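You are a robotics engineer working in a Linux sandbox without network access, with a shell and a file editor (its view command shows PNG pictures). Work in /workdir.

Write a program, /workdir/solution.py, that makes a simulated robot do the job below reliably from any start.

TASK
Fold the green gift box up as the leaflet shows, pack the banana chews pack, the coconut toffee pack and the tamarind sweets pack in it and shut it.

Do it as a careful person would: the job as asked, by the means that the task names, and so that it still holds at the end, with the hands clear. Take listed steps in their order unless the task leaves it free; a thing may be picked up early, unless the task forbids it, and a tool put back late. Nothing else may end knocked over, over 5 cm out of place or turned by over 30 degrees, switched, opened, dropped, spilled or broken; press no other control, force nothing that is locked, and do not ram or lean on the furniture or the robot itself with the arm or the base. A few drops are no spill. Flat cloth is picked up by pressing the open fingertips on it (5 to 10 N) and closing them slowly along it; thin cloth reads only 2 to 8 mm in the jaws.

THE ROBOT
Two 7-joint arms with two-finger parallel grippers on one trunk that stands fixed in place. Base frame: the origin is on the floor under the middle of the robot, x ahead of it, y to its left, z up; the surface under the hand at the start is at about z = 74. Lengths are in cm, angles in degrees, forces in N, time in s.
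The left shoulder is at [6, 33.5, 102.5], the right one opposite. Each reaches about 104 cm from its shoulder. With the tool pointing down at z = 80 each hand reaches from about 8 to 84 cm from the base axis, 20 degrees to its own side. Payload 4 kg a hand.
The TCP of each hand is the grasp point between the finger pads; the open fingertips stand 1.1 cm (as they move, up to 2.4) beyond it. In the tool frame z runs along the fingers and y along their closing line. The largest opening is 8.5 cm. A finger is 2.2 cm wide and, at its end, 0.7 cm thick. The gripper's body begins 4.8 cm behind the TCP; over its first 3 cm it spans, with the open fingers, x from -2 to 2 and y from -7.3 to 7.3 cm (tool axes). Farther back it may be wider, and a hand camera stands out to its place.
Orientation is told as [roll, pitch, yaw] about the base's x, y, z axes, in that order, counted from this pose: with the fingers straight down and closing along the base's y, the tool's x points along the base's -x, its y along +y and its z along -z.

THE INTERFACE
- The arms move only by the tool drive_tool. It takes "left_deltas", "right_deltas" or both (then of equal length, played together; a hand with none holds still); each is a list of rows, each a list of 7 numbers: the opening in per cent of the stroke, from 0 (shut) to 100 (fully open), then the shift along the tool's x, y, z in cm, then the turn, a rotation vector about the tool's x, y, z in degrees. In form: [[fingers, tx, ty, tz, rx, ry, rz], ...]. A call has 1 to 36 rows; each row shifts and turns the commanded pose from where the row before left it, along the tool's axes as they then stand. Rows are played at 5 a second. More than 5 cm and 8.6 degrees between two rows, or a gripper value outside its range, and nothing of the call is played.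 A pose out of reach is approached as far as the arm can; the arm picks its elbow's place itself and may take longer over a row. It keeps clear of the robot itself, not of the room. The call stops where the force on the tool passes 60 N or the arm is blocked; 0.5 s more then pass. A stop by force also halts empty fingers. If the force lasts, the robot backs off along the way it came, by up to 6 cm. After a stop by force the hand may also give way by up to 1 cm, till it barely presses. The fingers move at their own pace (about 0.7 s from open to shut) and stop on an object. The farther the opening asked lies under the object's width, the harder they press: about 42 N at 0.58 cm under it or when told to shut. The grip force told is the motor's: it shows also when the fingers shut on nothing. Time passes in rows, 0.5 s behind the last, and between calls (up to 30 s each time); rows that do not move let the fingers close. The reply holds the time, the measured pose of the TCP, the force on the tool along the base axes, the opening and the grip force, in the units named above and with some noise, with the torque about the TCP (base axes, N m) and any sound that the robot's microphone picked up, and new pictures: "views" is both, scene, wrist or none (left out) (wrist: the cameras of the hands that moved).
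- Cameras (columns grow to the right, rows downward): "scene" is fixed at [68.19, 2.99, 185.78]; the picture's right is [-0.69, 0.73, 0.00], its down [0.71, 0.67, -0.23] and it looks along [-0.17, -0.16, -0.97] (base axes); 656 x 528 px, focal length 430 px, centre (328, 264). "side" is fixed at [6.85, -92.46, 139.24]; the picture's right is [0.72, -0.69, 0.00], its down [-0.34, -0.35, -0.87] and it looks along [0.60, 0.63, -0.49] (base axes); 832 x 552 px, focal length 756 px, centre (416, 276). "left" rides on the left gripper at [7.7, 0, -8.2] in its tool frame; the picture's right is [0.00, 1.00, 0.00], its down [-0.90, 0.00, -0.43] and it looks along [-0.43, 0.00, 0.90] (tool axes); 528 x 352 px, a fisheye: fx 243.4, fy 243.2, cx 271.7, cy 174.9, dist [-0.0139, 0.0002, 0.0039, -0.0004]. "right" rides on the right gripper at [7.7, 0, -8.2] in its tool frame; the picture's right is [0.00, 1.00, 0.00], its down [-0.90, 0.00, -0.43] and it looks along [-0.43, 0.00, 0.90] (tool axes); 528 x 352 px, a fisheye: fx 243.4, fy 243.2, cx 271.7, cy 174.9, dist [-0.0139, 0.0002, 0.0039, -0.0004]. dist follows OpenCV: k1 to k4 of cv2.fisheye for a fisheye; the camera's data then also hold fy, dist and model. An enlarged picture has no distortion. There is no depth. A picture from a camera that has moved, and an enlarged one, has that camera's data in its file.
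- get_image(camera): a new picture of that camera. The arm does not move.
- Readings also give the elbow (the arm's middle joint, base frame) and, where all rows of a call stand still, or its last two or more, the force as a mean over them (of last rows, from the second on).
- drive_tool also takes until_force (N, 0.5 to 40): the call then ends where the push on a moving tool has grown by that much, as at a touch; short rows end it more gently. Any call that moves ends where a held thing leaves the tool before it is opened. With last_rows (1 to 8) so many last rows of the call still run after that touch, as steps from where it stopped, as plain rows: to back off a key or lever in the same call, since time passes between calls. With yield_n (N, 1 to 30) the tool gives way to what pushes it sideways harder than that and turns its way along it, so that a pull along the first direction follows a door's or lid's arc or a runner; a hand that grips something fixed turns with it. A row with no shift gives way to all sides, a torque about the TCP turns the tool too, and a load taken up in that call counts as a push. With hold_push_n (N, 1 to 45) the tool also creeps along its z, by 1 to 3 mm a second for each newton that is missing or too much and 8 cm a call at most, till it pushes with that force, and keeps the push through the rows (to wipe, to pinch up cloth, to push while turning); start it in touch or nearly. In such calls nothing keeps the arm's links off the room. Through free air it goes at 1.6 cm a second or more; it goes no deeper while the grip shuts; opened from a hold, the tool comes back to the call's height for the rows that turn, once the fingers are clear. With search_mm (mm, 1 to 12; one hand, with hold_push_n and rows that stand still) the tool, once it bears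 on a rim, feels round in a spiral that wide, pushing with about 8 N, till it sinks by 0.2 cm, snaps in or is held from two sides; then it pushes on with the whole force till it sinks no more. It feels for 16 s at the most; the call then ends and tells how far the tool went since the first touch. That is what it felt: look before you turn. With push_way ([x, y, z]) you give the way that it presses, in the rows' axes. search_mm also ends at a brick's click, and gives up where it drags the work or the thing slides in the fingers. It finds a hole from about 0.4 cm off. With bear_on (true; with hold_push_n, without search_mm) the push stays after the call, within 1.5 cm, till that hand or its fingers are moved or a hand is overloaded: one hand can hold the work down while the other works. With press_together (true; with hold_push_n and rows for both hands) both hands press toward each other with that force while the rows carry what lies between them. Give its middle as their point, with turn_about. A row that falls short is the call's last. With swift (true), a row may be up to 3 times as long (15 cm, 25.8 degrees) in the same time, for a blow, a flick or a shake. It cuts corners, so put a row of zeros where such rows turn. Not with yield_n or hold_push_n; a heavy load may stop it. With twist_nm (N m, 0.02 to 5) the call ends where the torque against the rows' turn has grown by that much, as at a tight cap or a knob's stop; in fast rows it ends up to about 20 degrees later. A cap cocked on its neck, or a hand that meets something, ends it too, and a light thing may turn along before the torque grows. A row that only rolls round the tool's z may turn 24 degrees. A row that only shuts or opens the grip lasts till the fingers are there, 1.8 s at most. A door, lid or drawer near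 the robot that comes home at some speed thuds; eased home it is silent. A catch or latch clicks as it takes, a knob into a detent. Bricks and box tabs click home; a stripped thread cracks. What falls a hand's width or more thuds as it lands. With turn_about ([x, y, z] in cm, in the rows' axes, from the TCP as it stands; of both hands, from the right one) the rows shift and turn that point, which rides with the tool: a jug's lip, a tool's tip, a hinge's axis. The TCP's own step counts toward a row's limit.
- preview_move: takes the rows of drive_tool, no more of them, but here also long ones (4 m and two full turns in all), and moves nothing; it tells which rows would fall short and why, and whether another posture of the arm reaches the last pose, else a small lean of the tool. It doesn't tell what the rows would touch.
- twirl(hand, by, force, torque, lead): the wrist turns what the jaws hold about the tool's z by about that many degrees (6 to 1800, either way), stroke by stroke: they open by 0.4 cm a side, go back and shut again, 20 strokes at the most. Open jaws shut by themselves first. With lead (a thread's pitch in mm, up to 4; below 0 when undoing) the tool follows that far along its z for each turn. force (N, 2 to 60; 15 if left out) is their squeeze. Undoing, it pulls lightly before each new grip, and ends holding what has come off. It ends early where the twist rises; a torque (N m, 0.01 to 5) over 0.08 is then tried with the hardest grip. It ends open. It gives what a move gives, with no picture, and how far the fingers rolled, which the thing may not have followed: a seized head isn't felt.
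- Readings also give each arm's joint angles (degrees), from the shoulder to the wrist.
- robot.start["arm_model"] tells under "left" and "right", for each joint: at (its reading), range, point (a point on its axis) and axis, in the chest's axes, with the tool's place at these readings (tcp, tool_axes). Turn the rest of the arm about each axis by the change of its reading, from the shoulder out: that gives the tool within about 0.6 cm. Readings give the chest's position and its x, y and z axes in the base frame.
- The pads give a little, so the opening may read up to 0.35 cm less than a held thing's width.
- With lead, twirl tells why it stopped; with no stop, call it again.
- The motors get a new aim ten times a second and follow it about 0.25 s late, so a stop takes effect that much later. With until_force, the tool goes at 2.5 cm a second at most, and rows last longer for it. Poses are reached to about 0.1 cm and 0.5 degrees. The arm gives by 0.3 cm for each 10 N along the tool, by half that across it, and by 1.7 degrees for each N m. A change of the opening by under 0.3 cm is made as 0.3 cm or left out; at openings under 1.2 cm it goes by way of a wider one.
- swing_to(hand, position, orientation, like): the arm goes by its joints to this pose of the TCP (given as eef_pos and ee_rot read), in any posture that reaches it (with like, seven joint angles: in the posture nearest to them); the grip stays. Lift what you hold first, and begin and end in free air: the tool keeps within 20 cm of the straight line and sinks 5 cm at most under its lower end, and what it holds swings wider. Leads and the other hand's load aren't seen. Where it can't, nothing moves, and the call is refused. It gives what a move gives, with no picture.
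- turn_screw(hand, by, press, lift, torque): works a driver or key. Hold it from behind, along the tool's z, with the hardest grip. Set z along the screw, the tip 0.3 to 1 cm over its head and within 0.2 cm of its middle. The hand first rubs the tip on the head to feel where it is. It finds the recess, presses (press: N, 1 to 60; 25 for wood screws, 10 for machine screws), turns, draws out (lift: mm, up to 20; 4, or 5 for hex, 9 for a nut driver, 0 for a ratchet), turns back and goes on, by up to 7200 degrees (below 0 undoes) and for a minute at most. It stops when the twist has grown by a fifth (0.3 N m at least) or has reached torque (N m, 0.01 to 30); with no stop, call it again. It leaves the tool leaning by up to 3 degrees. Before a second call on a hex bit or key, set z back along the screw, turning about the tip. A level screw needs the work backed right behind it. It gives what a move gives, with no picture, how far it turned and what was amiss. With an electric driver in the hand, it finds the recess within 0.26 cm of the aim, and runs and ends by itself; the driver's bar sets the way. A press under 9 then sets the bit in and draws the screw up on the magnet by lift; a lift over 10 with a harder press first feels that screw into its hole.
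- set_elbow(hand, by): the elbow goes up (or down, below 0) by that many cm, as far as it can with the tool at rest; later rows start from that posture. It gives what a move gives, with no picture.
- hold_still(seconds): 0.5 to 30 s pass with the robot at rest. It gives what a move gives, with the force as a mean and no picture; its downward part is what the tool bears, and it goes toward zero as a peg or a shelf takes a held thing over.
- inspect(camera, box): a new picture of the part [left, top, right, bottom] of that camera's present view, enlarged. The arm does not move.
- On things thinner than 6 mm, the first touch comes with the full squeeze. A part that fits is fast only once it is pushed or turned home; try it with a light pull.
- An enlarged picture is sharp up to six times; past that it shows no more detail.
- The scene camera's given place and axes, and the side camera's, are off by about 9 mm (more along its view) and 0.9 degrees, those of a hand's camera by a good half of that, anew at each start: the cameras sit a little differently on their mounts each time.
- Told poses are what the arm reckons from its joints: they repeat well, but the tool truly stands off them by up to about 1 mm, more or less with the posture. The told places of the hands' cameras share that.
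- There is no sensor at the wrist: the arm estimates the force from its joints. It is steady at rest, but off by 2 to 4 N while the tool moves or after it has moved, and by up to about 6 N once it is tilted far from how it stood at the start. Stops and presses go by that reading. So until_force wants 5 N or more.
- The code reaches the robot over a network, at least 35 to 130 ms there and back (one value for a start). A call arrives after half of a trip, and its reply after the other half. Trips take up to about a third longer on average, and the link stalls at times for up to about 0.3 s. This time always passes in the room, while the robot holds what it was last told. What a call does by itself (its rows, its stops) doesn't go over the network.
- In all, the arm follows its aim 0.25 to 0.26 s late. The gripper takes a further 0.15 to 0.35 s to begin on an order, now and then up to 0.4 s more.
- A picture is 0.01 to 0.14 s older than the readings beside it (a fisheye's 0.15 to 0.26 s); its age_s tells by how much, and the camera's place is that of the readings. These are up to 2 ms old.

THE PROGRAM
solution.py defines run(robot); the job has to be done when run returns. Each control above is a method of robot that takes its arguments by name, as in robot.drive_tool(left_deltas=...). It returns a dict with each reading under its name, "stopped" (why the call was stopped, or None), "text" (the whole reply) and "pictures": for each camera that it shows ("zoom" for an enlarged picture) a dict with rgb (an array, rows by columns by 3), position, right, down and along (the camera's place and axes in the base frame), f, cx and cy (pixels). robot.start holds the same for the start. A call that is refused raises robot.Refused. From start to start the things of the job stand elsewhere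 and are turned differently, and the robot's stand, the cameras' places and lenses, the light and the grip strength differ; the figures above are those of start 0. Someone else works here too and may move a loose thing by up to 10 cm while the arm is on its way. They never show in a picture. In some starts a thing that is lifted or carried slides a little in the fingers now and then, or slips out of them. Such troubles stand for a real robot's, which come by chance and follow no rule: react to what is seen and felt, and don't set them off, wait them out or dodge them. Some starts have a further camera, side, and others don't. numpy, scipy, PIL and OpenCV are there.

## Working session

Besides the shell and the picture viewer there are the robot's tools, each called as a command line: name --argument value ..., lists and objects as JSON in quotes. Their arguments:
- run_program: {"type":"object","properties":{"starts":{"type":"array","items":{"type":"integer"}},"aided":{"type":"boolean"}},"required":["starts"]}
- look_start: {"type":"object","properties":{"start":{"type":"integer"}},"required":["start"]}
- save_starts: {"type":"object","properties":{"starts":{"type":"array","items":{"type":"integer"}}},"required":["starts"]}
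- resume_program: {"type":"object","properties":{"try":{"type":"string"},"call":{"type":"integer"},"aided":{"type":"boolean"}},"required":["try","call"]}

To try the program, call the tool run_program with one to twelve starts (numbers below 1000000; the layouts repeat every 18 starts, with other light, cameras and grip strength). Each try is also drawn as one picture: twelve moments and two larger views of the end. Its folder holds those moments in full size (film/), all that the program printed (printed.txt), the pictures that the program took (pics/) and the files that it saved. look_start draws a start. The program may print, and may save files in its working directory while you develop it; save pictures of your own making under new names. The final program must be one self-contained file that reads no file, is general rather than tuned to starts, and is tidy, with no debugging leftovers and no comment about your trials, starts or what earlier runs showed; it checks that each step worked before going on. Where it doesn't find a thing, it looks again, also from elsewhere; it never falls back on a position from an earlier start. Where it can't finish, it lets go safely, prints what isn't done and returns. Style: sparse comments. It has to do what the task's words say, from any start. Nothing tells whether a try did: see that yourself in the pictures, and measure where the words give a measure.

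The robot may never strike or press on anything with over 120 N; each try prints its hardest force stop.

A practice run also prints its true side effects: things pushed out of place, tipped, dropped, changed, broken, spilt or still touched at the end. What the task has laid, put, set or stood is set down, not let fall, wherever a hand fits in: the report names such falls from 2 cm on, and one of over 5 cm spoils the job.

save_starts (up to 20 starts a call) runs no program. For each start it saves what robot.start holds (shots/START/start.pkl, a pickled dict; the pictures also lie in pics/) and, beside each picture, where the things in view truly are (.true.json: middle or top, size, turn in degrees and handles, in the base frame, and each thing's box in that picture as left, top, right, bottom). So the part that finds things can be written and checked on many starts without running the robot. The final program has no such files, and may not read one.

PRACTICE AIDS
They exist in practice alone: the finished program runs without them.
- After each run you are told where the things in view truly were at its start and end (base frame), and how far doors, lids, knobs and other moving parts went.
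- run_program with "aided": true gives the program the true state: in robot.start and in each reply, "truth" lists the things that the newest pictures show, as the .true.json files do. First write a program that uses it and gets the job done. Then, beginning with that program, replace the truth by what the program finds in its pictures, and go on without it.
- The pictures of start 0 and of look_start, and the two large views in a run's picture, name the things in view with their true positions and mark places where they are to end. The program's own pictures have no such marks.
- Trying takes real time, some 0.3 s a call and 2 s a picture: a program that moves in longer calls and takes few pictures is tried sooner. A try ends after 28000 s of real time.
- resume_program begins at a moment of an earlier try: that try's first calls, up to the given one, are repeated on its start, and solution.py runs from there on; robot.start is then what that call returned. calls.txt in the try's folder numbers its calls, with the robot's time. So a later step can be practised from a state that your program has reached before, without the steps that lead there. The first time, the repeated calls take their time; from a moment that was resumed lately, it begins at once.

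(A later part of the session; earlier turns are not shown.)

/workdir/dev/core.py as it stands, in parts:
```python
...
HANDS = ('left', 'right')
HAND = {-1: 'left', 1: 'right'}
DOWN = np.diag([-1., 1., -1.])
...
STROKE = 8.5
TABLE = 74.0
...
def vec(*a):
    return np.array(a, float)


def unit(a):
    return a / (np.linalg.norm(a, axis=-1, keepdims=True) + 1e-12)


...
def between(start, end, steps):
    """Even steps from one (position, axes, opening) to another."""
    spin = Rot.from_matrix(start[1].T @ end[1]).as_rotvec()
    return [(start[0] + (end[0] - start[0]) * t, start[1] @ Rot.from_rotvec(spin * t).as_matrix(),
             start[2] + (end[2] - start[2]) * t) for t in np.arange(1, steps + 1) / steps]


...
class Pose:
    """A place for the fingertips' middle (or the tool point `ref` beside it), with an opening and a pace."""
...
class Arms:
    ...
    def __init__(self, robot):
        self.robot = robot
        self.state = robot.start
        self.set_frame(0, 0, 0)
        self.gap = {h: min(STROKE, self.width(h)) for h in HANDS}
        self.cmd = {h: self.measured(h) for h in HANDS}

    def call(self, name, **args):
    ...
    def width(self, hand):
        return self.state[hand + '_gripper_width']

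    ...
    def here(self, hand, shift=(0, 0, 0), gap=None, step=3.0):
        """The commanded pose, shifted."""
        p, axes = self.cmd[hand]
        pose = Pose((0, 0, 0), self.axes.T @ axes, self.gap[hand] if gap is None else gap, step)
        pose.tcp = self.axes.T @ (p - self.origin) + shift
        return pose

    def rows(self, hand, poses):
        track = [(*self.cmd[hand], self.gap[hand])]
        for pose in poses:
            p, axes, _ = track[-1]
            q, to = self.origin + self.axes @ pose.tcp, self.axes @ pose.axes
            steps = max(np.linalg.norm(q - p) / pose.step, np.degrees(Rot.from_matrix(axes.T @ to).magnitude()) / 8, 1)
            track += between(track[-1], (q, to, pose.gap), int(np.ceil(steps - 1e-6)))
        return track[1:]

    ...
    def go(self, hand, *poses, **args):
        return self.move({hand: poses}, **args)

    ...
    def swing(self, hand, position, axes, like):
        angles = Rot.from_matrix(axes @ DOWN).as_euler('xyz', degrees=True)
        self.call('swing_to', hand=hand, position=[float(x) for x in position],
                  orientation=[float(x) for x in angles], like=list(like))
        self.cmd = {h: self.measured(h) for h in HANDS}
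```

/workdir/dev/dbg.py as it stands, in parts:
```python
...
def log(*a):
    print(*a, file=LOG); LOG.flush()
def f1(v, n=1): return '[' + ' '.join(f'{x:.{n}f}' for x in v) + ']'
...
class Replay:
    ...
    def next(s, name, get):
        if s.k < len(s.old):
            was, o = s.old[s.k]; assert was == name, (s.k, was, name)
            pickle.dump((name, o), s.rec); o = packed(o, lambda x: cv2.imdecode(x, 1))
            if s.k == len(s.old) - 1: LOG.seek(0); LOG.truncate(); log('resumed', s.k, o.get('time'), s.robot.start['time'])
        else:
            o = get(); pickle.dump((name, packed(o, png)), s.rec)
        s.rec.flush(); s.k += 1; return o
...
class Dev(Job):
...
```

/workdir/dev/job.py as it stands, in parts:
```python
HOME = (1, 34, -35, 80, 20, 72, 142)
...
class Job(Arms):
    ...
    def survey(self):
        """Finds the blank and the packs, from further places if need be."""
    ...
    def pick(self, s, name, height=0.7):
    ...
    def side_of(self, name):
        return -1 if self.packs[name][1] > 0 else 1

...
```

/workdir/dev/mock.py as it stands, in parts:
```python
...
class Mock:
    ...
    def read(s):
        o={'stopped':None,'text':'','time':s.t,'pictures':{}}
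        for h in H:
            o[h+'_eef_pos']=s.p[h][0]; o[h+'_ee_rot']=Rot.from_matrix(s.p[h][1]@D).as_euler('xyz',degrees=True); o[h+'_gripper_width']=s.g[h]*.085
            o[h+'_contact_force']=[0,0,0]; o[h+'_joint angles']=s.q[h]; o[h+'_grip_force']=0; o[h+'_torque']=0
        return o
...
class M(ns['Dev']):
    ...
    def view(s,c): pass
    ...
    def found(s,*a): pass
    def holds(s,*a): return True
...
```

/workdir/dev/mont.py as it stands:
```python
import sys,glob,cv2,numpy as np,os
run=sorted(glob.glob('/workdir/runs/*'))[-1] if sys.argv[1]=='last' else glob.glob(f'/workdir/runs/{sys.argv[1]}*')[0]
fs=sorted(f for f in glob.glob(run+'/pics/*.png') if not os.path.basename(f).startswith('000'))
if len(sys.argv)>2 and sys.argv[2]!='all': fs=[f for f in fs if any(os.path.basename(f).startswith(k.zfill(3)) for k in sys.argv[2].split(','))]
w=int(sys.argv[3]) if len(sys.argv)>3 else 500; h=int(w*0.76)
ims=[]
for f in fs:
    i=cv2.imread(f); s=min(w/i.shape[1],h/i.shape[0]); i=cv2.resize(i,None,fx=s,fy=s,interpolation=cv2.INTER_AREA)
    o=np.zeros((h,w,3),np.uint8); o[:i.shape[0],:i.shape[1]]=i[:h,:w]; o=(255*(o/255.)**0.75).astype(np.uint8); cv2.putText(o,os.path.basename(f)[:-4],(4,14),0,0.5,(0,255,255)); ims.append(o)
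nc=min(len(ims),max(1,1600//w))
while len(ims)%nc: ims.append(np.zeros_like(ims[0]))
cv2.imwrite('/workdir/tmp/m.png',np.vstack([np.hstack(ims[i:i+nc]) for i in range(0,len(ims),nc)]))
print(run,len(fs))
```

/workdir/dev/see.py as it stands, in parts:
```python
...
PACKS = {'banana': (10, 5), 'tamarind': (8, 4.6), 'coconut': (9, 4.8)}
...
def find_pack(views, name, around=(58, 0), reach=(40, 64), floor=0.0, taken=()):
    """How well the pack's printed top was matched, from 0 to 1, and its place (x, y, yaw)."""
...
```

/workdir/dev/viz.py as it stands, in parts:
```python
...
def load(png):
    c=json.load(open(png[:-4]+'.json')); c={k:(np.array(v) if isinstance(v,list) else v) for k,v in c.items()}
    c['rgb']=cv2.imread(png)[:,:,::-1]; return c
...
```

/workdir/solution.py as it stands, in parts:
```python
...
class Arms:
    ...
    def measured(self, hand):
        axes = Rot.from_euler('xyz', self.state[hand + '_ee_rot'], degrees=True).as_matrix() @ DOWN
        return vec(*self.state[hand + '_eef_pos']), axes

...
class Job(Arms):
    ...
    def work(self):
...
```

```bash
cd /workdir; sed -n 290,372p dev/job.py | head -90; sed -n '/^#2[0-6]/p' runs/046_start1/log.txt | cut -c1-220 | tail -32
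```

```text
        def ear(wall, gap=0, step=1.5):
            fold, radial = np.interp(wall, (0, 90, 160), (42, 0, -40)), turn(-U, wall) @ -V
            out = turn(-U, wall) @ vec(cosd(fold), 0, sind(fold))
            return Pose(vec(10.5, -6.65, 0.15) + radial * 3.6 + out * 2.4, aim(out * cosd(14) + radial * sind(14), radial), gap, step)

        self.both(lambda s: [Pose((19 * s + 3, -9, 13), PLUMB)])
        self.press('left', -2, -8.5, aim(tilt(10, -V), -V), STROKE, 1.4)
        self.pry(1, 10.5, -9.5, 6.2, -V)
        self.unpress('left')
        self.press('left', -1, 1.8, aim(tilt(6, -V), -V), STROKE, 1.7)
        self.go('right', *scoop(1, 10.5, -10.3, 6.2, -V), ear(0, 1.6, 0.5), *[ear(0)] * 4)
        self.show('ear', 'right')  #D
        self.go('right', *[ear(a) for a in range(5, 151, 5)])
        self.show('150', 'right', 1)  #D
        self.wait(20)
        self.go('right', *[ear(a) for a in range(145, 84, -5)])
        self.go('right', *[self.here('right', gap=4)] * 4, self.here('right', self.here('right').axes[:, 2] * -7, 4))
        self.unpress('left')
        self.go('right', Pose((24, -5, 14), aim(tilt(42, U), -V)))
        self.stand_by()
        self.folds.update({'front': 84, ('front ear', -1): -16})
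        self.look(['front', 'back', 'lid'])

    def sweep_ear(self, s, t):
        """A fingertip sweeps the front (t = -1) or back (t = 1) ear round its crease, well past square."""
        def pose(a, radius=4.8, clear=0.0, w=0.0, step=1.2):
            along, outer = vec(s * cosd(a), -t * sind(a), 0), vec(s * sind(a), t * cosd(a), 0)
            axes = aim(tilt(42, s * U) - V * (np.interp(a, (70, 140), (0, 0.35)) if t > 0 else 0), -V)
            thick = np.abs(axes[:, :2].T @ outer) @ (1.1, 0.65)
            return Pose(vec(s * 10.5, t * 6.75, 1.1 + w) + along * radius + outer * (0.15 + thick + clear), axes, 0, step)

        self.go(HAND[s], pose(-22, 7.5, 1, 8, 3), pose(-22, 7.5, 1, 0, 2), pose(-22, 5.3, 1),
                *[pose(a, np.interp(a, (30, 90), (5.3, 4.8))) for a in range(-22, 155, 8)], pose(155))
        self.wait(4)
        self.go(HAND[s], *[pose(a, step=2) for a in range(155, 59, -15)], pose(60, 6, 1.5, 1, 2), pose(60, 9, 2, 9, 3))

    def turn_ears_in(self, s):
        self.go(HAND[s], Pose((s * 24, -3, 12), aim(tilt(42, s * U), -V)))
        self.press(HAND[-s], -s * 3, -0.5, aim(tilt(6, -V), -V), 7, 1.4)
        self.sweep_ear(s, -1)
        self.sweep_ear(s, 1)
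        self.unpress(HAND[-s])
        self.stand_by()
        self.folds.update({('front ear', s): 88, ('back ear', s): 88})
        self.look([('front ear', s), ('back ear', s), 'front', 'back', 'lid'])

    def raise_side(self, s):
        """Creases the inner wall, lifts the side flap by it and pushes the outer wall upright."""
        hand = HAND[s]

        def under(u, w, gap, step=1.0):
            return Pose(vec(s * u, 0, w) - vec(s * cosd(54), 0, -sind(54)) * gap / 2, aim(tilt(54, s * U), -V), gap, step)

        def push(u, w, step=1.0, lean=42):
            return Pose((s * u, 0, w), aim(tilt(lean, s * U), -s * U), 0, step)

        self.move({hand: [Pose((s * 26, 0, 12), PLUMB)], HAND[-s]: [Pose((-s * 8, 0, 14), aim(tilt(10, -s * U), s * U - V), 3)]})
        self.press(HAND[-s], -s * 3.7, 0.3, aim(tilt(20, -s * U), s * U), 2, 1.5)
        self.pry(s, 18, 0, 6.3, -V)
        self.go(hand, under(26.5, 6, 7, 3), under(25.5, 0.7, 7, 2), under(19.2, 0.7, 7), under(17.8, 3, 7.5),
                under(15.8, 4.3, STROKE), under(14, 4.8, STROKE))
        self.wait(1)
        self.go(hand, under(17, 5, STROKE, 2), under(24, 8, STROKE, 2), push(24, 7, 2), push(21, 3.3, 2, 52),
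                push(18, 3.5, 1, 52), push(16, 5.2, 1, 50), push(13.8, 6.6, 1, 46), push(11.3, 7.3))
        self.wait(3)
        self.go(hand, push(12.5, 7.6, 0.6), push(18.5, 8, 2), Pose((s * 24, 0, 12), aim(tilt(30, s * U), -V), 5))
        self.unpress(HAND[-s])
        self.stand_by()
        self.folds.update({('outer', s): 48, ('inner', s): 30})
        self.look([('outer', s), ('inner', s), 'front', 'back', 'lid'])

    def roll_side(self, s):
        """Rolls the inner wall down over the ears, clamps the wall and presses its tabs home."""
        hand, helper = HAND[s], HAND[-s]

        def roll(u, w, gap, lean, step=1.0, back=14):
            axes = aim(tilt(lean, s * U), V) @ turn(V, back)
            return Pose((s * u, 2.2, w), axes, gap, step, (-1.1, np.sign(axes[0, 1]) * -s * gap / 2, 0))

        def clamp(w, gap, step=0.3, back=38):
            return roll(10.53 - gap / 2, w, gap, 0, step, back)

        def hold(w, gap, step=0.25):
#21 LOOK slide t49 [52.7 11.3 -90.3] q0.96 box[0.2 0.0 0.3]
#23 dragged [ 0.6 -4.4  0. ] 1: l[-11.6 -1.4 0.3] F[1 6 11] r[12.3 -1.3 0.3] F[0 7 13] box[0.5 -2.9 0.3] 
#26 LOOK slide t57 [49.4 10.9 -90.4] q0.97 box[0.2 0.0 0.2]
#200 pinched: l[-6.7 8.3 13.8] F[-0 3 1] g1.67[-23 59 -22 73 -37 76 105] r[6.6 8.3 13.9] F[1 -1 -2] g1.67[8 57 -1 74 -63 72 106] box[0.2 -0.0 0.4] RW159 LW158 LID-19
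#207 LOOK look_at_lid t576 [50.4 10.0 -88.8] q0.93 box[-0.1 -0.2 -0.4] LID-17/-18 LW94/93 RW93/94
#209 holds: r[10.5 -1.4 4.2] F[-1 -1 -2] g0.97 box[0.0 -0.3 -0.1] RW94 LW93
#210 tuck: l[-2.0 8.4 22.2] F[1 2 -1] g0.27[-2 40 -17 68 -15 74 80] box[0.0 -0.3 -0.1] LID-8
#211 folded: l[-2.1 15.0 14.5] F[1 2 4] g0.27[-17 68 -41 131 12 -80 125] box[-0.1 -0.3 -0.2] BW86 LID-52 TK134
#219 LOOK look_at_lid t610 [50.3 10.0 -88.6] q0.89 box[-0.0 -0.2 -0.2] LID-28/-28 TK77/77 LW93/93 RW94/94
#222 banana 0.67 [37.0 46.9 104.0] err[-0.1 0.1 -1.0]
#225 gripped: l[0.1 -0.0 0.8] F[-3 -1 -2] g4.51 box[-0.0 -0.2 -0.1] RT88 BW89 LID-28 TK77
#228 banana 0.72 [46.8 46.9 101.0] err[0.1 -0.1 0.0]
#230 banana 0.66 [46.7 46.9 101.0] err[0.0 -0.1 0.0]
#233 gripped: l[0.1 -0.0 0.9] F[-1 -2 -1] g5.00 box[-0.0 -0.2 -0.3] 
#237 down: l[-3.4 0.9 2.9] F[-1 -2 29] g5.56 box[7.8 -1.1 -9.4] LW86
#241 banana 0.41 [54.4 14.6 358.0] err[2.9 2.2 0.0]
#244 coconut 0.74 [63.9 38.1 0.0] err[0.2 0.1 0.0]
#247 gripped: l[-0.0 0.1 0.8] F[4 -2 -2] g4.81 box[4.2 1.3 -6.4] 
#251 down: l[3.4 0.4 1.1] F[1 1 -0] g4.81 box[4.2 1.3 -6.5] LT89 LI91
#255 coconut 0.73 [50.8 3.8 360.0] err[0.1 0.0 0.0]
#258 tamarind 0.57 [51.5 -31.6 73.0] err[1.3 -0.5 0.0]
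#260 tamarind 0.49 [50.1 -30.8 253.0] err[-0.1 0.3 0.0]
#262 tamarind 0.57 [51.5 -31.6 73.0] err[1.3 -0.5 0.0]
#264 tamarind 0.48 [50.1 -30.8 252.0] err[-0.1 0.3 -1.0]
#266 tamarind 0.56 [48.8 -30.7 253.0] err[-1.4 0.4 0.0]
#268 tamarind 0.81 [50.2 -31.0 253.0] err[-0.0 0.1 0.0]
```

View /workdir/runs/046_start1/film.png

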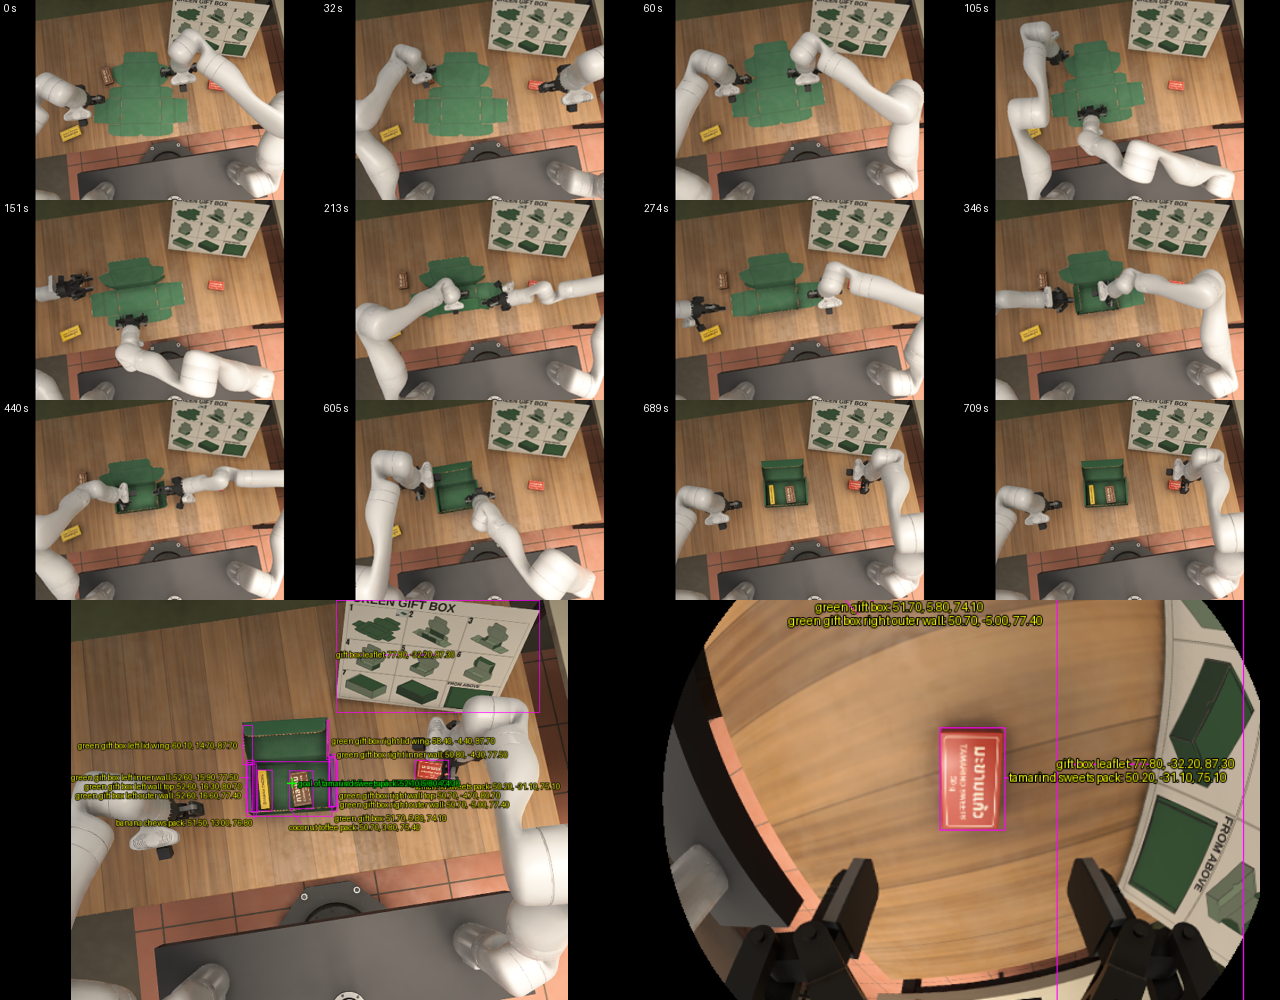

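```bash
cd /workdir; sed -n 228,245p runs/046_start1/calls.txt | cut -c1-250; cat runs/046_start1/printed.txt | head; ls runs/046_start1/pics | grep png | awk -F_ '$1>255 && $1<290' | tr '\n' ' '
```

```text
228 626.3 s get_image
229 629.0 s drive_tool
230 629.1 s get_image
231 631.3 s drive_tool
232 633.8 s drive_tool
233 635.7 s drive_tool
234 636.9 s drive_tool
235 641.1 s drive_tool
236 641.2 s get_image
237 643.9 s drive_tool
238 645.8 s drive_tool
239 649.1 s drive_tool
240 651.4 s drive_tool
241 651.4 s get_image
242 654.3 s drive_tool
243 656.0 s drive_tool
244 656.1 s get_image
245 658.3 s drive_tool
256_zoom.png 257_left.png 258_right.png 261_left.png 267_left.png 269_left.png 276_left.png 281_left.png 284_left.png 
```

```bash
cd /workdir; python3 dev/mont.py 046_start1 261,267,269,276,281,284 500; python3 - <<'E'
import pickle
f=open('runs/046_start1/replies.pkl','rb'); k=0
while 1:
    try: n,o=pickle.load(f)
    except EOFError: break
    if 231<=k<=240: print(k,n,o.get('left_eef_pos'),o.get('left_gripper_width'),o.get('left_grip_force'),o.get('left_contact_force'),o.get('left_torque'),o['stopped'],[ (t['centre'],t.get('yaw'),t.get('tilt')) for t in o.get('truth',[]) if t['name'].startswith('banana')])
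    if k in (235,237,238): print(o['text'][:900])
    k+=1
E
```

```text
/workdir/runs/046_start1 6
231 drive_tool [46.67, 47.06, 79.2] 8.53 0.1 [0.9, -2.1, -0.6] [0.15, 0.16, 0.2] None [([46.7, 47.0, 75.1], 101.0, 0)]
232 drive_tool [46.69, 47.04, 76.27] 7.99 0.1 [2.0, -1.8, -1.0] [0.14, 0.45, 0.23] None [([46.7, 47.0, 75.1], 101.0, 0)]
233 drive_tool [46.75, 47.02, 76.98] 5.0 18.5 [1.9, -0.8, -1.3] [0.19, 0.43, 0.09] None [([46.7, 47.0, 75.1], 101.0, 0)]
234 drive_tool [46.73, 46.99, 86.02] 5.0 18.3 [2.1, -2.1, -1.8] [0.19, 0.43, 0.04] None [([46.7, 46.9, 84.1], 101.0, 0)]
235 drive_tool [50.69, 13.58, 86.16] 5.0 18.9 [1.6, -1.3, -1.4] [0.2, 0.39, 0.27] None [([50.7, 13.5, 84.3], 2.0, 1)]
time: 641.1
left_eef_pos: [50.69, 13.58, 86.16]
left_ee_rot: [-0.1, 0.4, 1.3]
left_contact_force: [1.6, -1.3, -1.4]
left_torque: [0.2, 0.39, 0.27]
left_gripper_width: 5.0
left_grip_force: 18.9
left_joint angles: [12.3, 36.9, -17.1, 92.9, 12.5, 52.5, 144.7]
left_elbow: [30.6, 28.22, 136.29]
right_eef_pos: [46.94, -12.06, 92.04]
right_ee_rot: [0.1, -0.3, 1.1]
right_contact_force: [-1.1, 0.6, -1.1]
right_torque: [-0.11, -0.09, 0.0]
right_gripper_width: 8.48
right_grip_force: 0.0
right_joint angles: [26.6, 27.3, -0.6, 95.2, 0.4, 57.2, 153.8]
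right_elbow: [23.5, -24.91, 139.91]
left joints allow a turn about the tool's z of: [70.0, -360.0]
chest position: [0.0, -0.0, 102.48]
chest axes: [[1.0, 0.0, 0.0], [0.0, 1.0, 0.0], [0.0, 0.0, 1.0]]
236 get_image None None None None None None [([50.6, 13.5, 84.3], 2.0, 1)]
237 drive_tool [51.12, 13.47, 78.86] 5.56 20.9 [-2.0, 1.0, 28.9] [-0.11, 0.48, 0.04] None [([50.9, 13.6, 81.6], 1.0, 25)]
time: 643.9
left_eef_pos: [51.12, 13.47, 78.86]
left_ee_rot: [-1.0, -0.2, 1.0]
left_contact_force: [-2.0, 1.0, 28.9]
left_torque: [-0.11, 0.48, 0.04]
left_gripper_width: 5.56
left_grip_force: 20.9
left_joint angles: [12.5, 43.9, -16.2, 96.4, 15.7, 41.5, 142.9]
left_elbow: [34.49, 27.31, 132.89]
right_eef_pos: [46.89, -12.07, 92.07]
right_ee_rot: [0.1, -0.3, 1.1]
right_contact_force: [-1.1, 1.4, -0.9]
right_torque: [-0.27, -0.13, 0.01]
right_gripper_width: 8.48
right_grip_force: 0.1
right_joint angles: [26.5, 27.3, -0.6, 95.2, 0.4, 57.2, 153.8]
right_elbow: [23.5, -24.91, 139.91]
left joints allow a turn about the tool's z of: [70.0, -360.0]
chest position: [-0.05, -0.0, 102.48]
chest axes: [[1.0, 0.0, 0.0005], [0.0, 1.0, 0.0], [-0.0005, 0.0, 1.0]]
238 drive_tool [50.65, 13.61, 79.48] 5.56 0.1 [-0.1, -2.5, -2.2] [0.33, -0.12, 0.17] None [([50.7, 13.7, 81.4], 1.0, 26)]
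time: 645.8
left_eef_pos: [50.65, 13.61, 79.48]
left_ee_rot: [-0.2, 0.2, 1.3]
left_contact_force: [-0.1, -2.5, -2.2]
left_torque: [0.33, -0.12, 0.17]
left_gripper_width: 5.56
left_grip_force: 0.1
left_joint angles: [13.0, 43.0, -16.2, 96.5, 15.9, 42.9, 142.0]
left_elbow: [33.98, 27.12, 133.4]
right_eef_pos: [46.93, -12.05, 92.04]
right_ee_rot: [0.1, -0.3, 1.1]
right_contact_force: [-1.6, 0.2, 0.0]
right_torque: [-0.09, -0.18, 0.03]
right_gripper_width: 8.48
right_grip_force: 0.0
right_joint angles: [26.5, 27.3, -0.6, 95.2, 0.4, 57.2, 153.8]
right_elbow: [23.5, -24.91, 139.91]
left joints allow a turn about the tool's z of: [70.0, -360.0]
chest position: [0.0, -0.0, 102.48]
chest axes: [[1.0, 0.0, 0.0], [0.0, 1.0, 0.0], [0.0, 0.0, 1.0]]
239 drive_tool [51.04, 9.54, 79.31] 5.59 15.6 [-2.8, 3.4, 24.8] [0.13, 0.42, 0.14] None [([51.0, 9.4, 82.1], 0.0, 24)]
240 drive_tool [50.69, 13.71, 89.16] 8.53 0.1 [0.8, -0.6, -1.8] [0.18, 0.15, -0.11] None [([51.5, 12.4, 76.8], -2.0, 90)]
```

View /workdir/tmp/m.png

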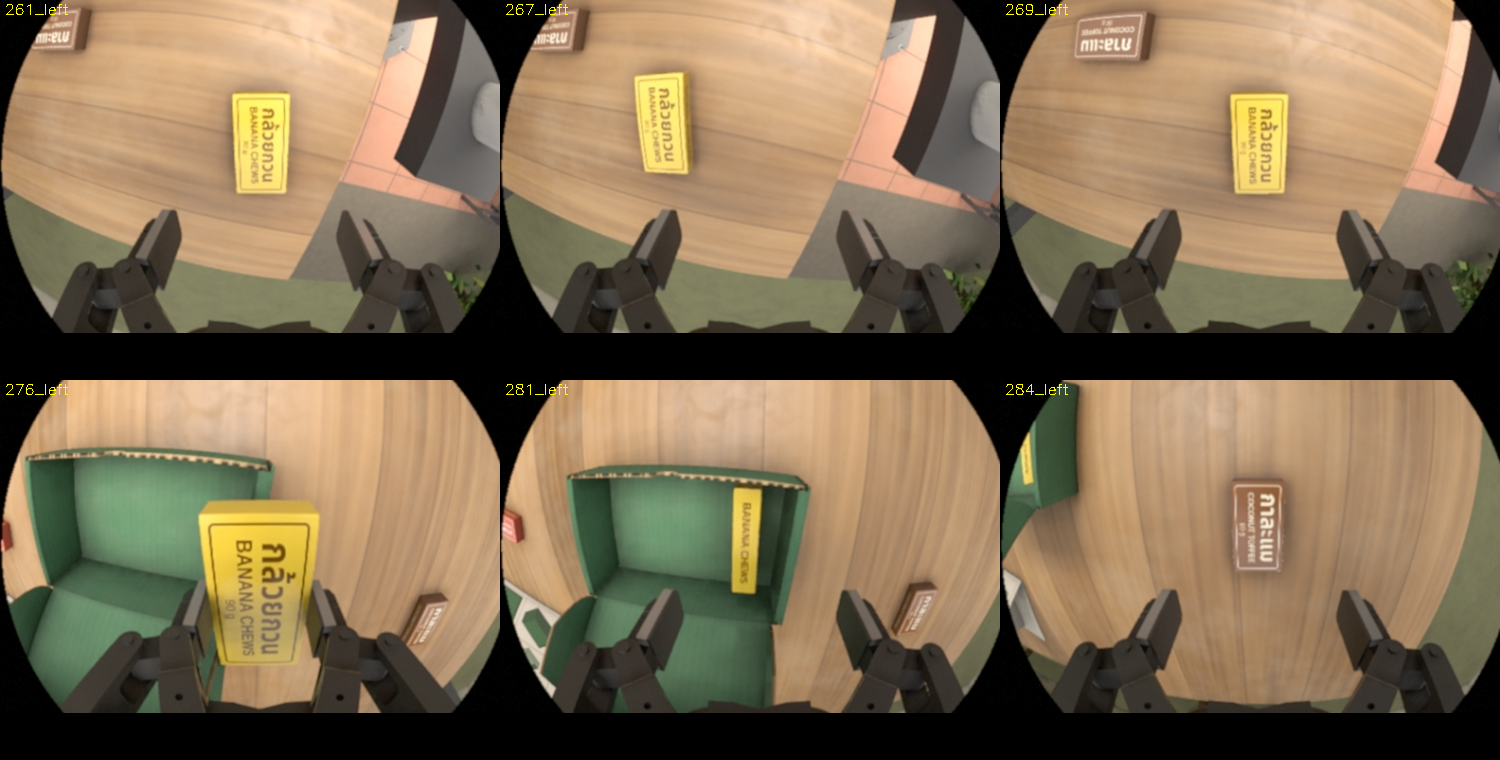

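```bash
cd /workdir; cat > dev/replay.py <<'E'
# python3 dev/replay.py RUN first last : offline replay with the run's own solution.py, prints cmd-measured
import sys,os,pickle,numpy as np
run=sys.argv[1]; os.chdir('/workdir/tmp')
ns={}; exec(open(f'/workdir/runs/{run}/solution.py').read(),ns)
f=open(f'/workdir/runs/{run}/replies.pkl','rb'); n=-1
while 1:
    try: pickle.load(f); n+=1
    except EOFError: break
a,b=int(sys.argv[2]),int(sys.argv[3]); ns['RESUME']=(run,min(n,b+1))
class R:
    class Refused(Exception): pass
    start={'time':1}
    def __getattr__(s,k): sys.exit()
Rot=ns['Rot']
class D(ns['Dev']):
    def call(s,name,**k):
        o=ns['Dev'].call(s,name,**k)
        if a<=s.n<=b and name in('drive_tool','swing_to'):
            t=f'{s.n} {name[:5]}'
            for h in ns['HANDS']:
                p,A=s.measured(h); q,B=s.cmd[h]
                t+=f" | {h[0]} {ns['f1'](p,0)} d{ns['f1'](p-q,2)} r{ns['f1'](Rot.from_matrix(A@B.T).as_rotvec(degrees=True))} F{ns['f1'](s.state[h+'_contact_force'],0)}"
            print(t)
        return o
D(R()).work()
E
python3 dev/replay.py 046_start9 1 12;  python3 dev/replay.py 046_start9 88 130; python3 - <<'E'
import pickle
f=open('/workdir/runs/046_start1/replies.pkl','rb'); k=0
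while 1:
    try: n,o=pickle.load(f)
    except EOFError: break
    if 233<=k<=237: print(k,[ (t['centre'],t.get('yaw'),t.get('tilt')) for t in o.get('truth',[]) if t['name']=='green gift box'],[t['now'] for t in o.get('truth',[]) if 'left lid wing' in t['name']])
    k+=1
E
```

```text
1 drive | l [52 37 111] d[-0.04 -0.03 -0.06] r[0.1 -0.1 0.0] F[-0 1 -1] | r [45 -7 111] d[0.01 0.04 0.00] r[0.0 -0.1 0.0] F[2 -1 0]
2 swing | l [42 28 112] d[-9.69 -8.98 0.85] r[-0.0 0.2 0.2] F[-0 2 0] | r [45 -7 111] d[-0.02 0.01 -0.02] r[0.0 0.0 0.0] F[2 -1 0]
3 swing | l [42 28 112] d[0.01 0.00 0.00] r[-0.0 0.0 0.1] F[-0 2 -1] | r [42 -28 112] d[-3.40 -21.06 0.90] r[0.2 0.0 0.2] F[1 1 1]
7 drive | l [65 40 88] d[0.09 -0.12 0.16] r[0.1 -0.1 -0.3] F[-1 2 1] | r [42 -28 112] d[0.01 0.03 -0.01] r[0.0 0.0 0.0] F[1 2 0]
9 drive | l [65 40 79] d[0.12 -0.08 0.10] r[0.0 -0.0 -0.3] F[0 0 -1] | r [42 -28 112] d[0.01 0.03 -0.01] r[0.0 0.0 0.0] F[1 2 0]
10 drive | l [65 40 76] d[0.11 -0.12 0.17] r[0.0 -0.1 -0.3] F[3 1 1] | r [42 -28 112] d[0.01 0.03 -0.01] r[0.0 0.0 0.0] F[1 2 0]
11 drive | l [65 40 77] d[0.14 -0.13 0.22] r[0.1 -0.3 -0.3] F[1 2 1] | r [42 -28 112] d[0.01 0.03 -0.01] r[0.0 0.0 0.0] F[1 2 0]
12 drive | l [65 40 81] d[0.15 -0.09 0.13] r[0.1 -0.2 -0.3] F[2 2 -0] | r [42 -28 112] d[0.02 0.03 -0.02] r[0.0 0.0 0.0] F[1 2 0]
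88 drive | l [53 23 77] d[-0.04 -0.39 0.77] r[-0.1 0.0 -0.2] F[-7 -0 12] | r [46 0 77] d[0.54 -0.29 0.77] r[-0.3 -0.6 -0.2] F[4 -4 12]
89 drive | l [53 23 94] d[-0.02 -0.04 0.28] r[-0.3 -0.2 -0.0] F[-0 3 -0] | r [45 0 94] d[0.07 -0.10 0.15] r[-0.1 -0.2 -0.3] F[2 1 1]
92 drive | l [54 26 95] d[0.07 -0.03 0.20] r[-0.3 -0.1 -0.0] F[2 4 -1] | r [55 -4 95] d[0.06 -0.20 0.09] r[-0.1 0.1 -0.3] F[1 1 1]
95 drive | l [54 30 95] d[0.09 -0.07 0.23] r[-0.1 -0.0 -0.0] F[-0 2 -2] | r [55 -8 95] d[0.06 -0.15 0.11] r[-0.4 0.1 -0.3] F[1 0 1]
98 drive | l [54 24 95] d[0.10 -0.04 0.20] r[-0.1 -0.1 -0.1] F[1 4 -1] | r [55 -2 95] d[0.11 -0.19 0.14] r[-0.4 0.1 -0.4] F[0 0 1]
101 drive | l [51 30 95] d[0.08 -0.03 0.19] r[-0.1 -0.3 -0.3] F[2 0 2] | r [52 -8 95] d[0.09 -0.18 0.17] r[-0.2 -0.1 -0.0] F[2 0 1]
102 drive | l [44 33 92] d[0.05 0.01 0.22] r[-0.2 -0.3 -0.2] F[-0 -1 -1] | r [45 -11 92] d[0.04 -0.11 0.13] r[-0.3 -0.1 -0.0] F[2 -0 1]
106 drive | l [68 29 87] d[0.10 -0.18 0.32] r[-0.0 0.0 -0.2] F[-0 2 0] | r [45 -11 92] d[0.06 -0.12 0.16] r[-0.3 -0.0 -0.2] F[1 -0 1]
107 drive | l [68 29 87] d[0.03 -0.17 0.34] r[0.1 -0.3 -0.3] F[0 2 -2] | r [69 8 76] d[0.26 -0.15 1.40] r[-0.3 -0.3 -0.1] F[-4 -2 14]
108 drive | l [69 27 77] d[0.09 -0.18 0.47] r[0.1 -0.1 -0.2] F[-0 3 1] | r [69 8 76] d[0.27 -0.14 1.39] r[-0.3 -0.3 -0.1] F[-3 -2 15]
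109 drive | l [69 23 80] d[0.04 -0.12 0.31] r[0.0 -0.1 -0.2] F[0 2 -3] | r [69 8 76] d[0.28 -0.14 1.39] r[-0.3 -0.3 -0.1] F[-3 -2 15]
111 drive | l [69 26 84] d[-0.01 -0.15 0.38] r[-0.1 -0.1 -0.1] F[1 0 -0] | r [69 8 76] d[0.28 -0.13 1.39] r[-0.3 -0.3 -0.1] F[-3 -2 15]
112 drive | l [69 26 84] d[0.07 -0.09 0.29] r[0.0 -0.0 -0.1] F[1 0 -0] | r [66 7 85] d[0.10 -0.21 0.13] r[-0.4 -0.0 -0.1] F[2 -1 3]
113 drive | l [69 26 84] d[0.05 -0.11 0.33] r[0.0 -0.1 -0.1] F[-0 1 -1] | r [45 14 76] d[0.20 -0.02 1.55] r[-0.2 -0.5 -0.3] F[-5 -5 27]
114 drive | l [67 24 78] d[0.08 -0.15 0.27] r[-0.1 -0.2 -0.1] F[-1 2 0] | r [45 14 76] d[0.21 -0.00 1.55] r[-0.2 -0.5 -0.3] F[-3 -3 26]
115 drive | l [48 25 83] d[0.09 -0.02 0.26] r[0.0 -0.2 -0.2] F[-2 2 2] | r [45 14 76] d[0.22 -0.00 1.55] r[-0.2 -0.5 -0.4] F[-3 -3 27]
117 drive | l [57 25 86] d[0.04 -0.12 0.18] r[-0.2 -0.2 -0.1] F[-3 2 -1] | r [45 14 76] d[0.25 0.03 1.55] r[-0.2 -0.5 -0.4] F[-3 -3 26]
118 drive | l [57 32 86] d[0.06 -0.05 0.22] r[0.1 0.0 -0.1] F[-3 2 -0] | r [45 14 76] d[0.27 0.03 1.57] r[-0.2 -0.6 -0.4] F[-3 -3 26]
119 drive | l [57 32 86] d[0.10 -0.09 0.22] r[0.1 0.0 -0.1] F[-3 2 1] | r [40 14 84] d[0.08 -0.24 0.11] r[-0.2 -0.2 -0.2] F[1 -2 3]
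120 drive | l [48 34 92] d[0.12 0.01 0.23] r[0.2 -0.4 -0.0] F[-2 3 0] | r [40 14 84] d[0.09 -0.17 0.04] r[-0.2 -0.1 -0.3] F[1 -0 1]
121 drive | l [44 33 92] d[0.11 -0.02 0.17] r[0.1 -0.1 -0.1] F[-0 2 0] | r [45 -11 92] d[0.03 -0.15 0.20] r[-0.4 -0.1 0.0] F[2 -0 2]
125 drive | l [39 27 90] d[0.08 -0.00 0.14] r[-0.1 -0.0 -0.3] F[0 1 1] | r [40 -11 90] d[0.05 -0.15 0.20] r[-0.5 0.2 -0.3] F[1 -1 1]
126 drive | l [40 13 76] d[0.07 -0.07 1.37] r[0.0 -0.4 -0.0] F[-3 4 31] | r [40 -11 90] d[0.02 -0.15 0.21] r[-0.5 0.2 -0.3] F[2 -0 1]
127 drive | l [40 13 75] d[0.07 -0.07 1.36] r[0.0 -0.3 -0.0] F[-3 4 31] | r [40 -6 76] d[0.09 -0.75 0.19] r[-0.8 -0.0 -0.2] F[2 -9 3]
128 drive | l [40 13 75] d[0.07 -0.08 1.36] r[0.1 -0.3 -0.0] F[-3 4 31] | r [40 -2 82] d[0.07 -0.20 0.33] r[-0.3 -0.1 -0.0] F[1 -2 5]
130 drive | l [40 13 75] d[0.08 -0.08 1.36] r[0.1 -0.3 -0.0] F[-3 4 31] | r [40 -5 86] d[0.01 -0.17 0.23] r[-0.2 -0.1 -0.0] F[0 1 1]
233 [([50.1, 10.0, 74.1], -89.0, 0)] []
234 [([50.1, 10.0, 74.1], -89.0, 0)] []
235 [([49.3, 2.4, 74.1], -98.0, 0)] [96.8]
236 [([49.3, 2.4, 74.1], -98.0, 0)] [96.7]
237 [([49.4, 2.2, 74.1], -98.0, 0)] [86.4]
```

```bash
cd /workdir; python3 - <<'E'
import re
p='dev/core.py'; s=open(p).read()
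s=s.replace("""        self.cmd = {h: self.measured(h) for h in HANDS}
""","@@",1)
s=s.replace("""        self.cmd = {h: self.measured(h) for h in HANDS}
""","""        self.cmd[hand] = vec(*position), axes
""")
s=s.replace("@@","""        self.cmd = {h: self.measured(h) for h in HANDS}
""")
s=s.replace("""    def rows(self, hand, poses):""","""    def anchor(self, *hands):
        \"\"\"Rows are relative, so small errors add up: in free air, take the readings' word.\"\"\"
        for hand in hands:
            p, axes = self.measured(hand)
            self.cmd[hand] = p, between((*self.cmd[hand], 0), (p, axes, 0), 2)[0][1]

    def rows(self, hand, poses):""")
open(p,'w').write(s)
E
tail -8 dev/core.py
cat > tmp/exp_slip.py <<'E'

def inhand(s, hand, name, tag):
    t = next((t for n, t in s.T.items() if n.startswith(name)), None); p, A = s.measured(hand)
    return f"{tag}{f1(A.T @ (vec(*t['centre']) - p))}t{t['tilt']}g{s.width(hand):.2f}" + ('' if t['t'] == s.n else 'old')
def work(s):
    s.survey()
    for name in PACKS:
        side = s.side_of(name); hand = HAND[side]; width = PACKS[name][1]
        try:
            at = s.pick(side, name); axes = s.here(hand).axes; out = [inhand(s, hand, name, 'grip')]
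            away = s.axes.T @ vec(*unit(vec(45, -side * 30) - s.packs[name][:2] + 0.01), 0) * 12
            for tag, q in (('up', W * 9), ('out', W * 9 + away), ('back', W * 9), ('out', W * 9 + away), ('back', W * 9), ('low', W * 2)):
                ok = s.go(hand, Pose(at + q, axes, width - 0.5), may_stop=True); out.append(inhand(s, hand, name, tag))
                if not s.holds(hand, name): break
                if tag == 'out': s.view(hand)
            log(f'#{s.n} CARRY', name, *out)
            if s.holds(hand, name): s.go(hand, Pose(at, axes, width - 0.5, 0.5), until_force=10, may_stop=True)
            s.go(hand, *[s.here(hand, gap=STROKE)] * 3, Pose(-axes[:, 2] * 13, axes, STROKE))
            m, place = find_pack([s.view(hand)], name, s.packs[name], (14, 14)); s.found(name, m, place)
            log(inhand(s, hand, name, 'end'))
        except Failed as e: log('FAILED', name, e)
        s.go(hand, s.here(hand, W * 10))
        if name != 'coconut': s.swing(hand, (42, -side * 28, TABLE + 38), DOWN, HOME)
Dev.work = work
E
dev/mk "$(cat tmp/exp_slip.py)"
```

```text
    def wait(self, seconds):
        self.call('hold_still', seconds=seconds)

    def swing(self, hand, position, axes, like):
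        angles = Rot.from_matrix(axes @ DOWN).as_euler('xyz', degrees=True)
        self.call('swing_to', hand=hand, position=[float(x) for x in position],
                  orientation=[float(x) for x in angles], like=list(like))
        self.cmd[hand] = vec(*position), axes
```

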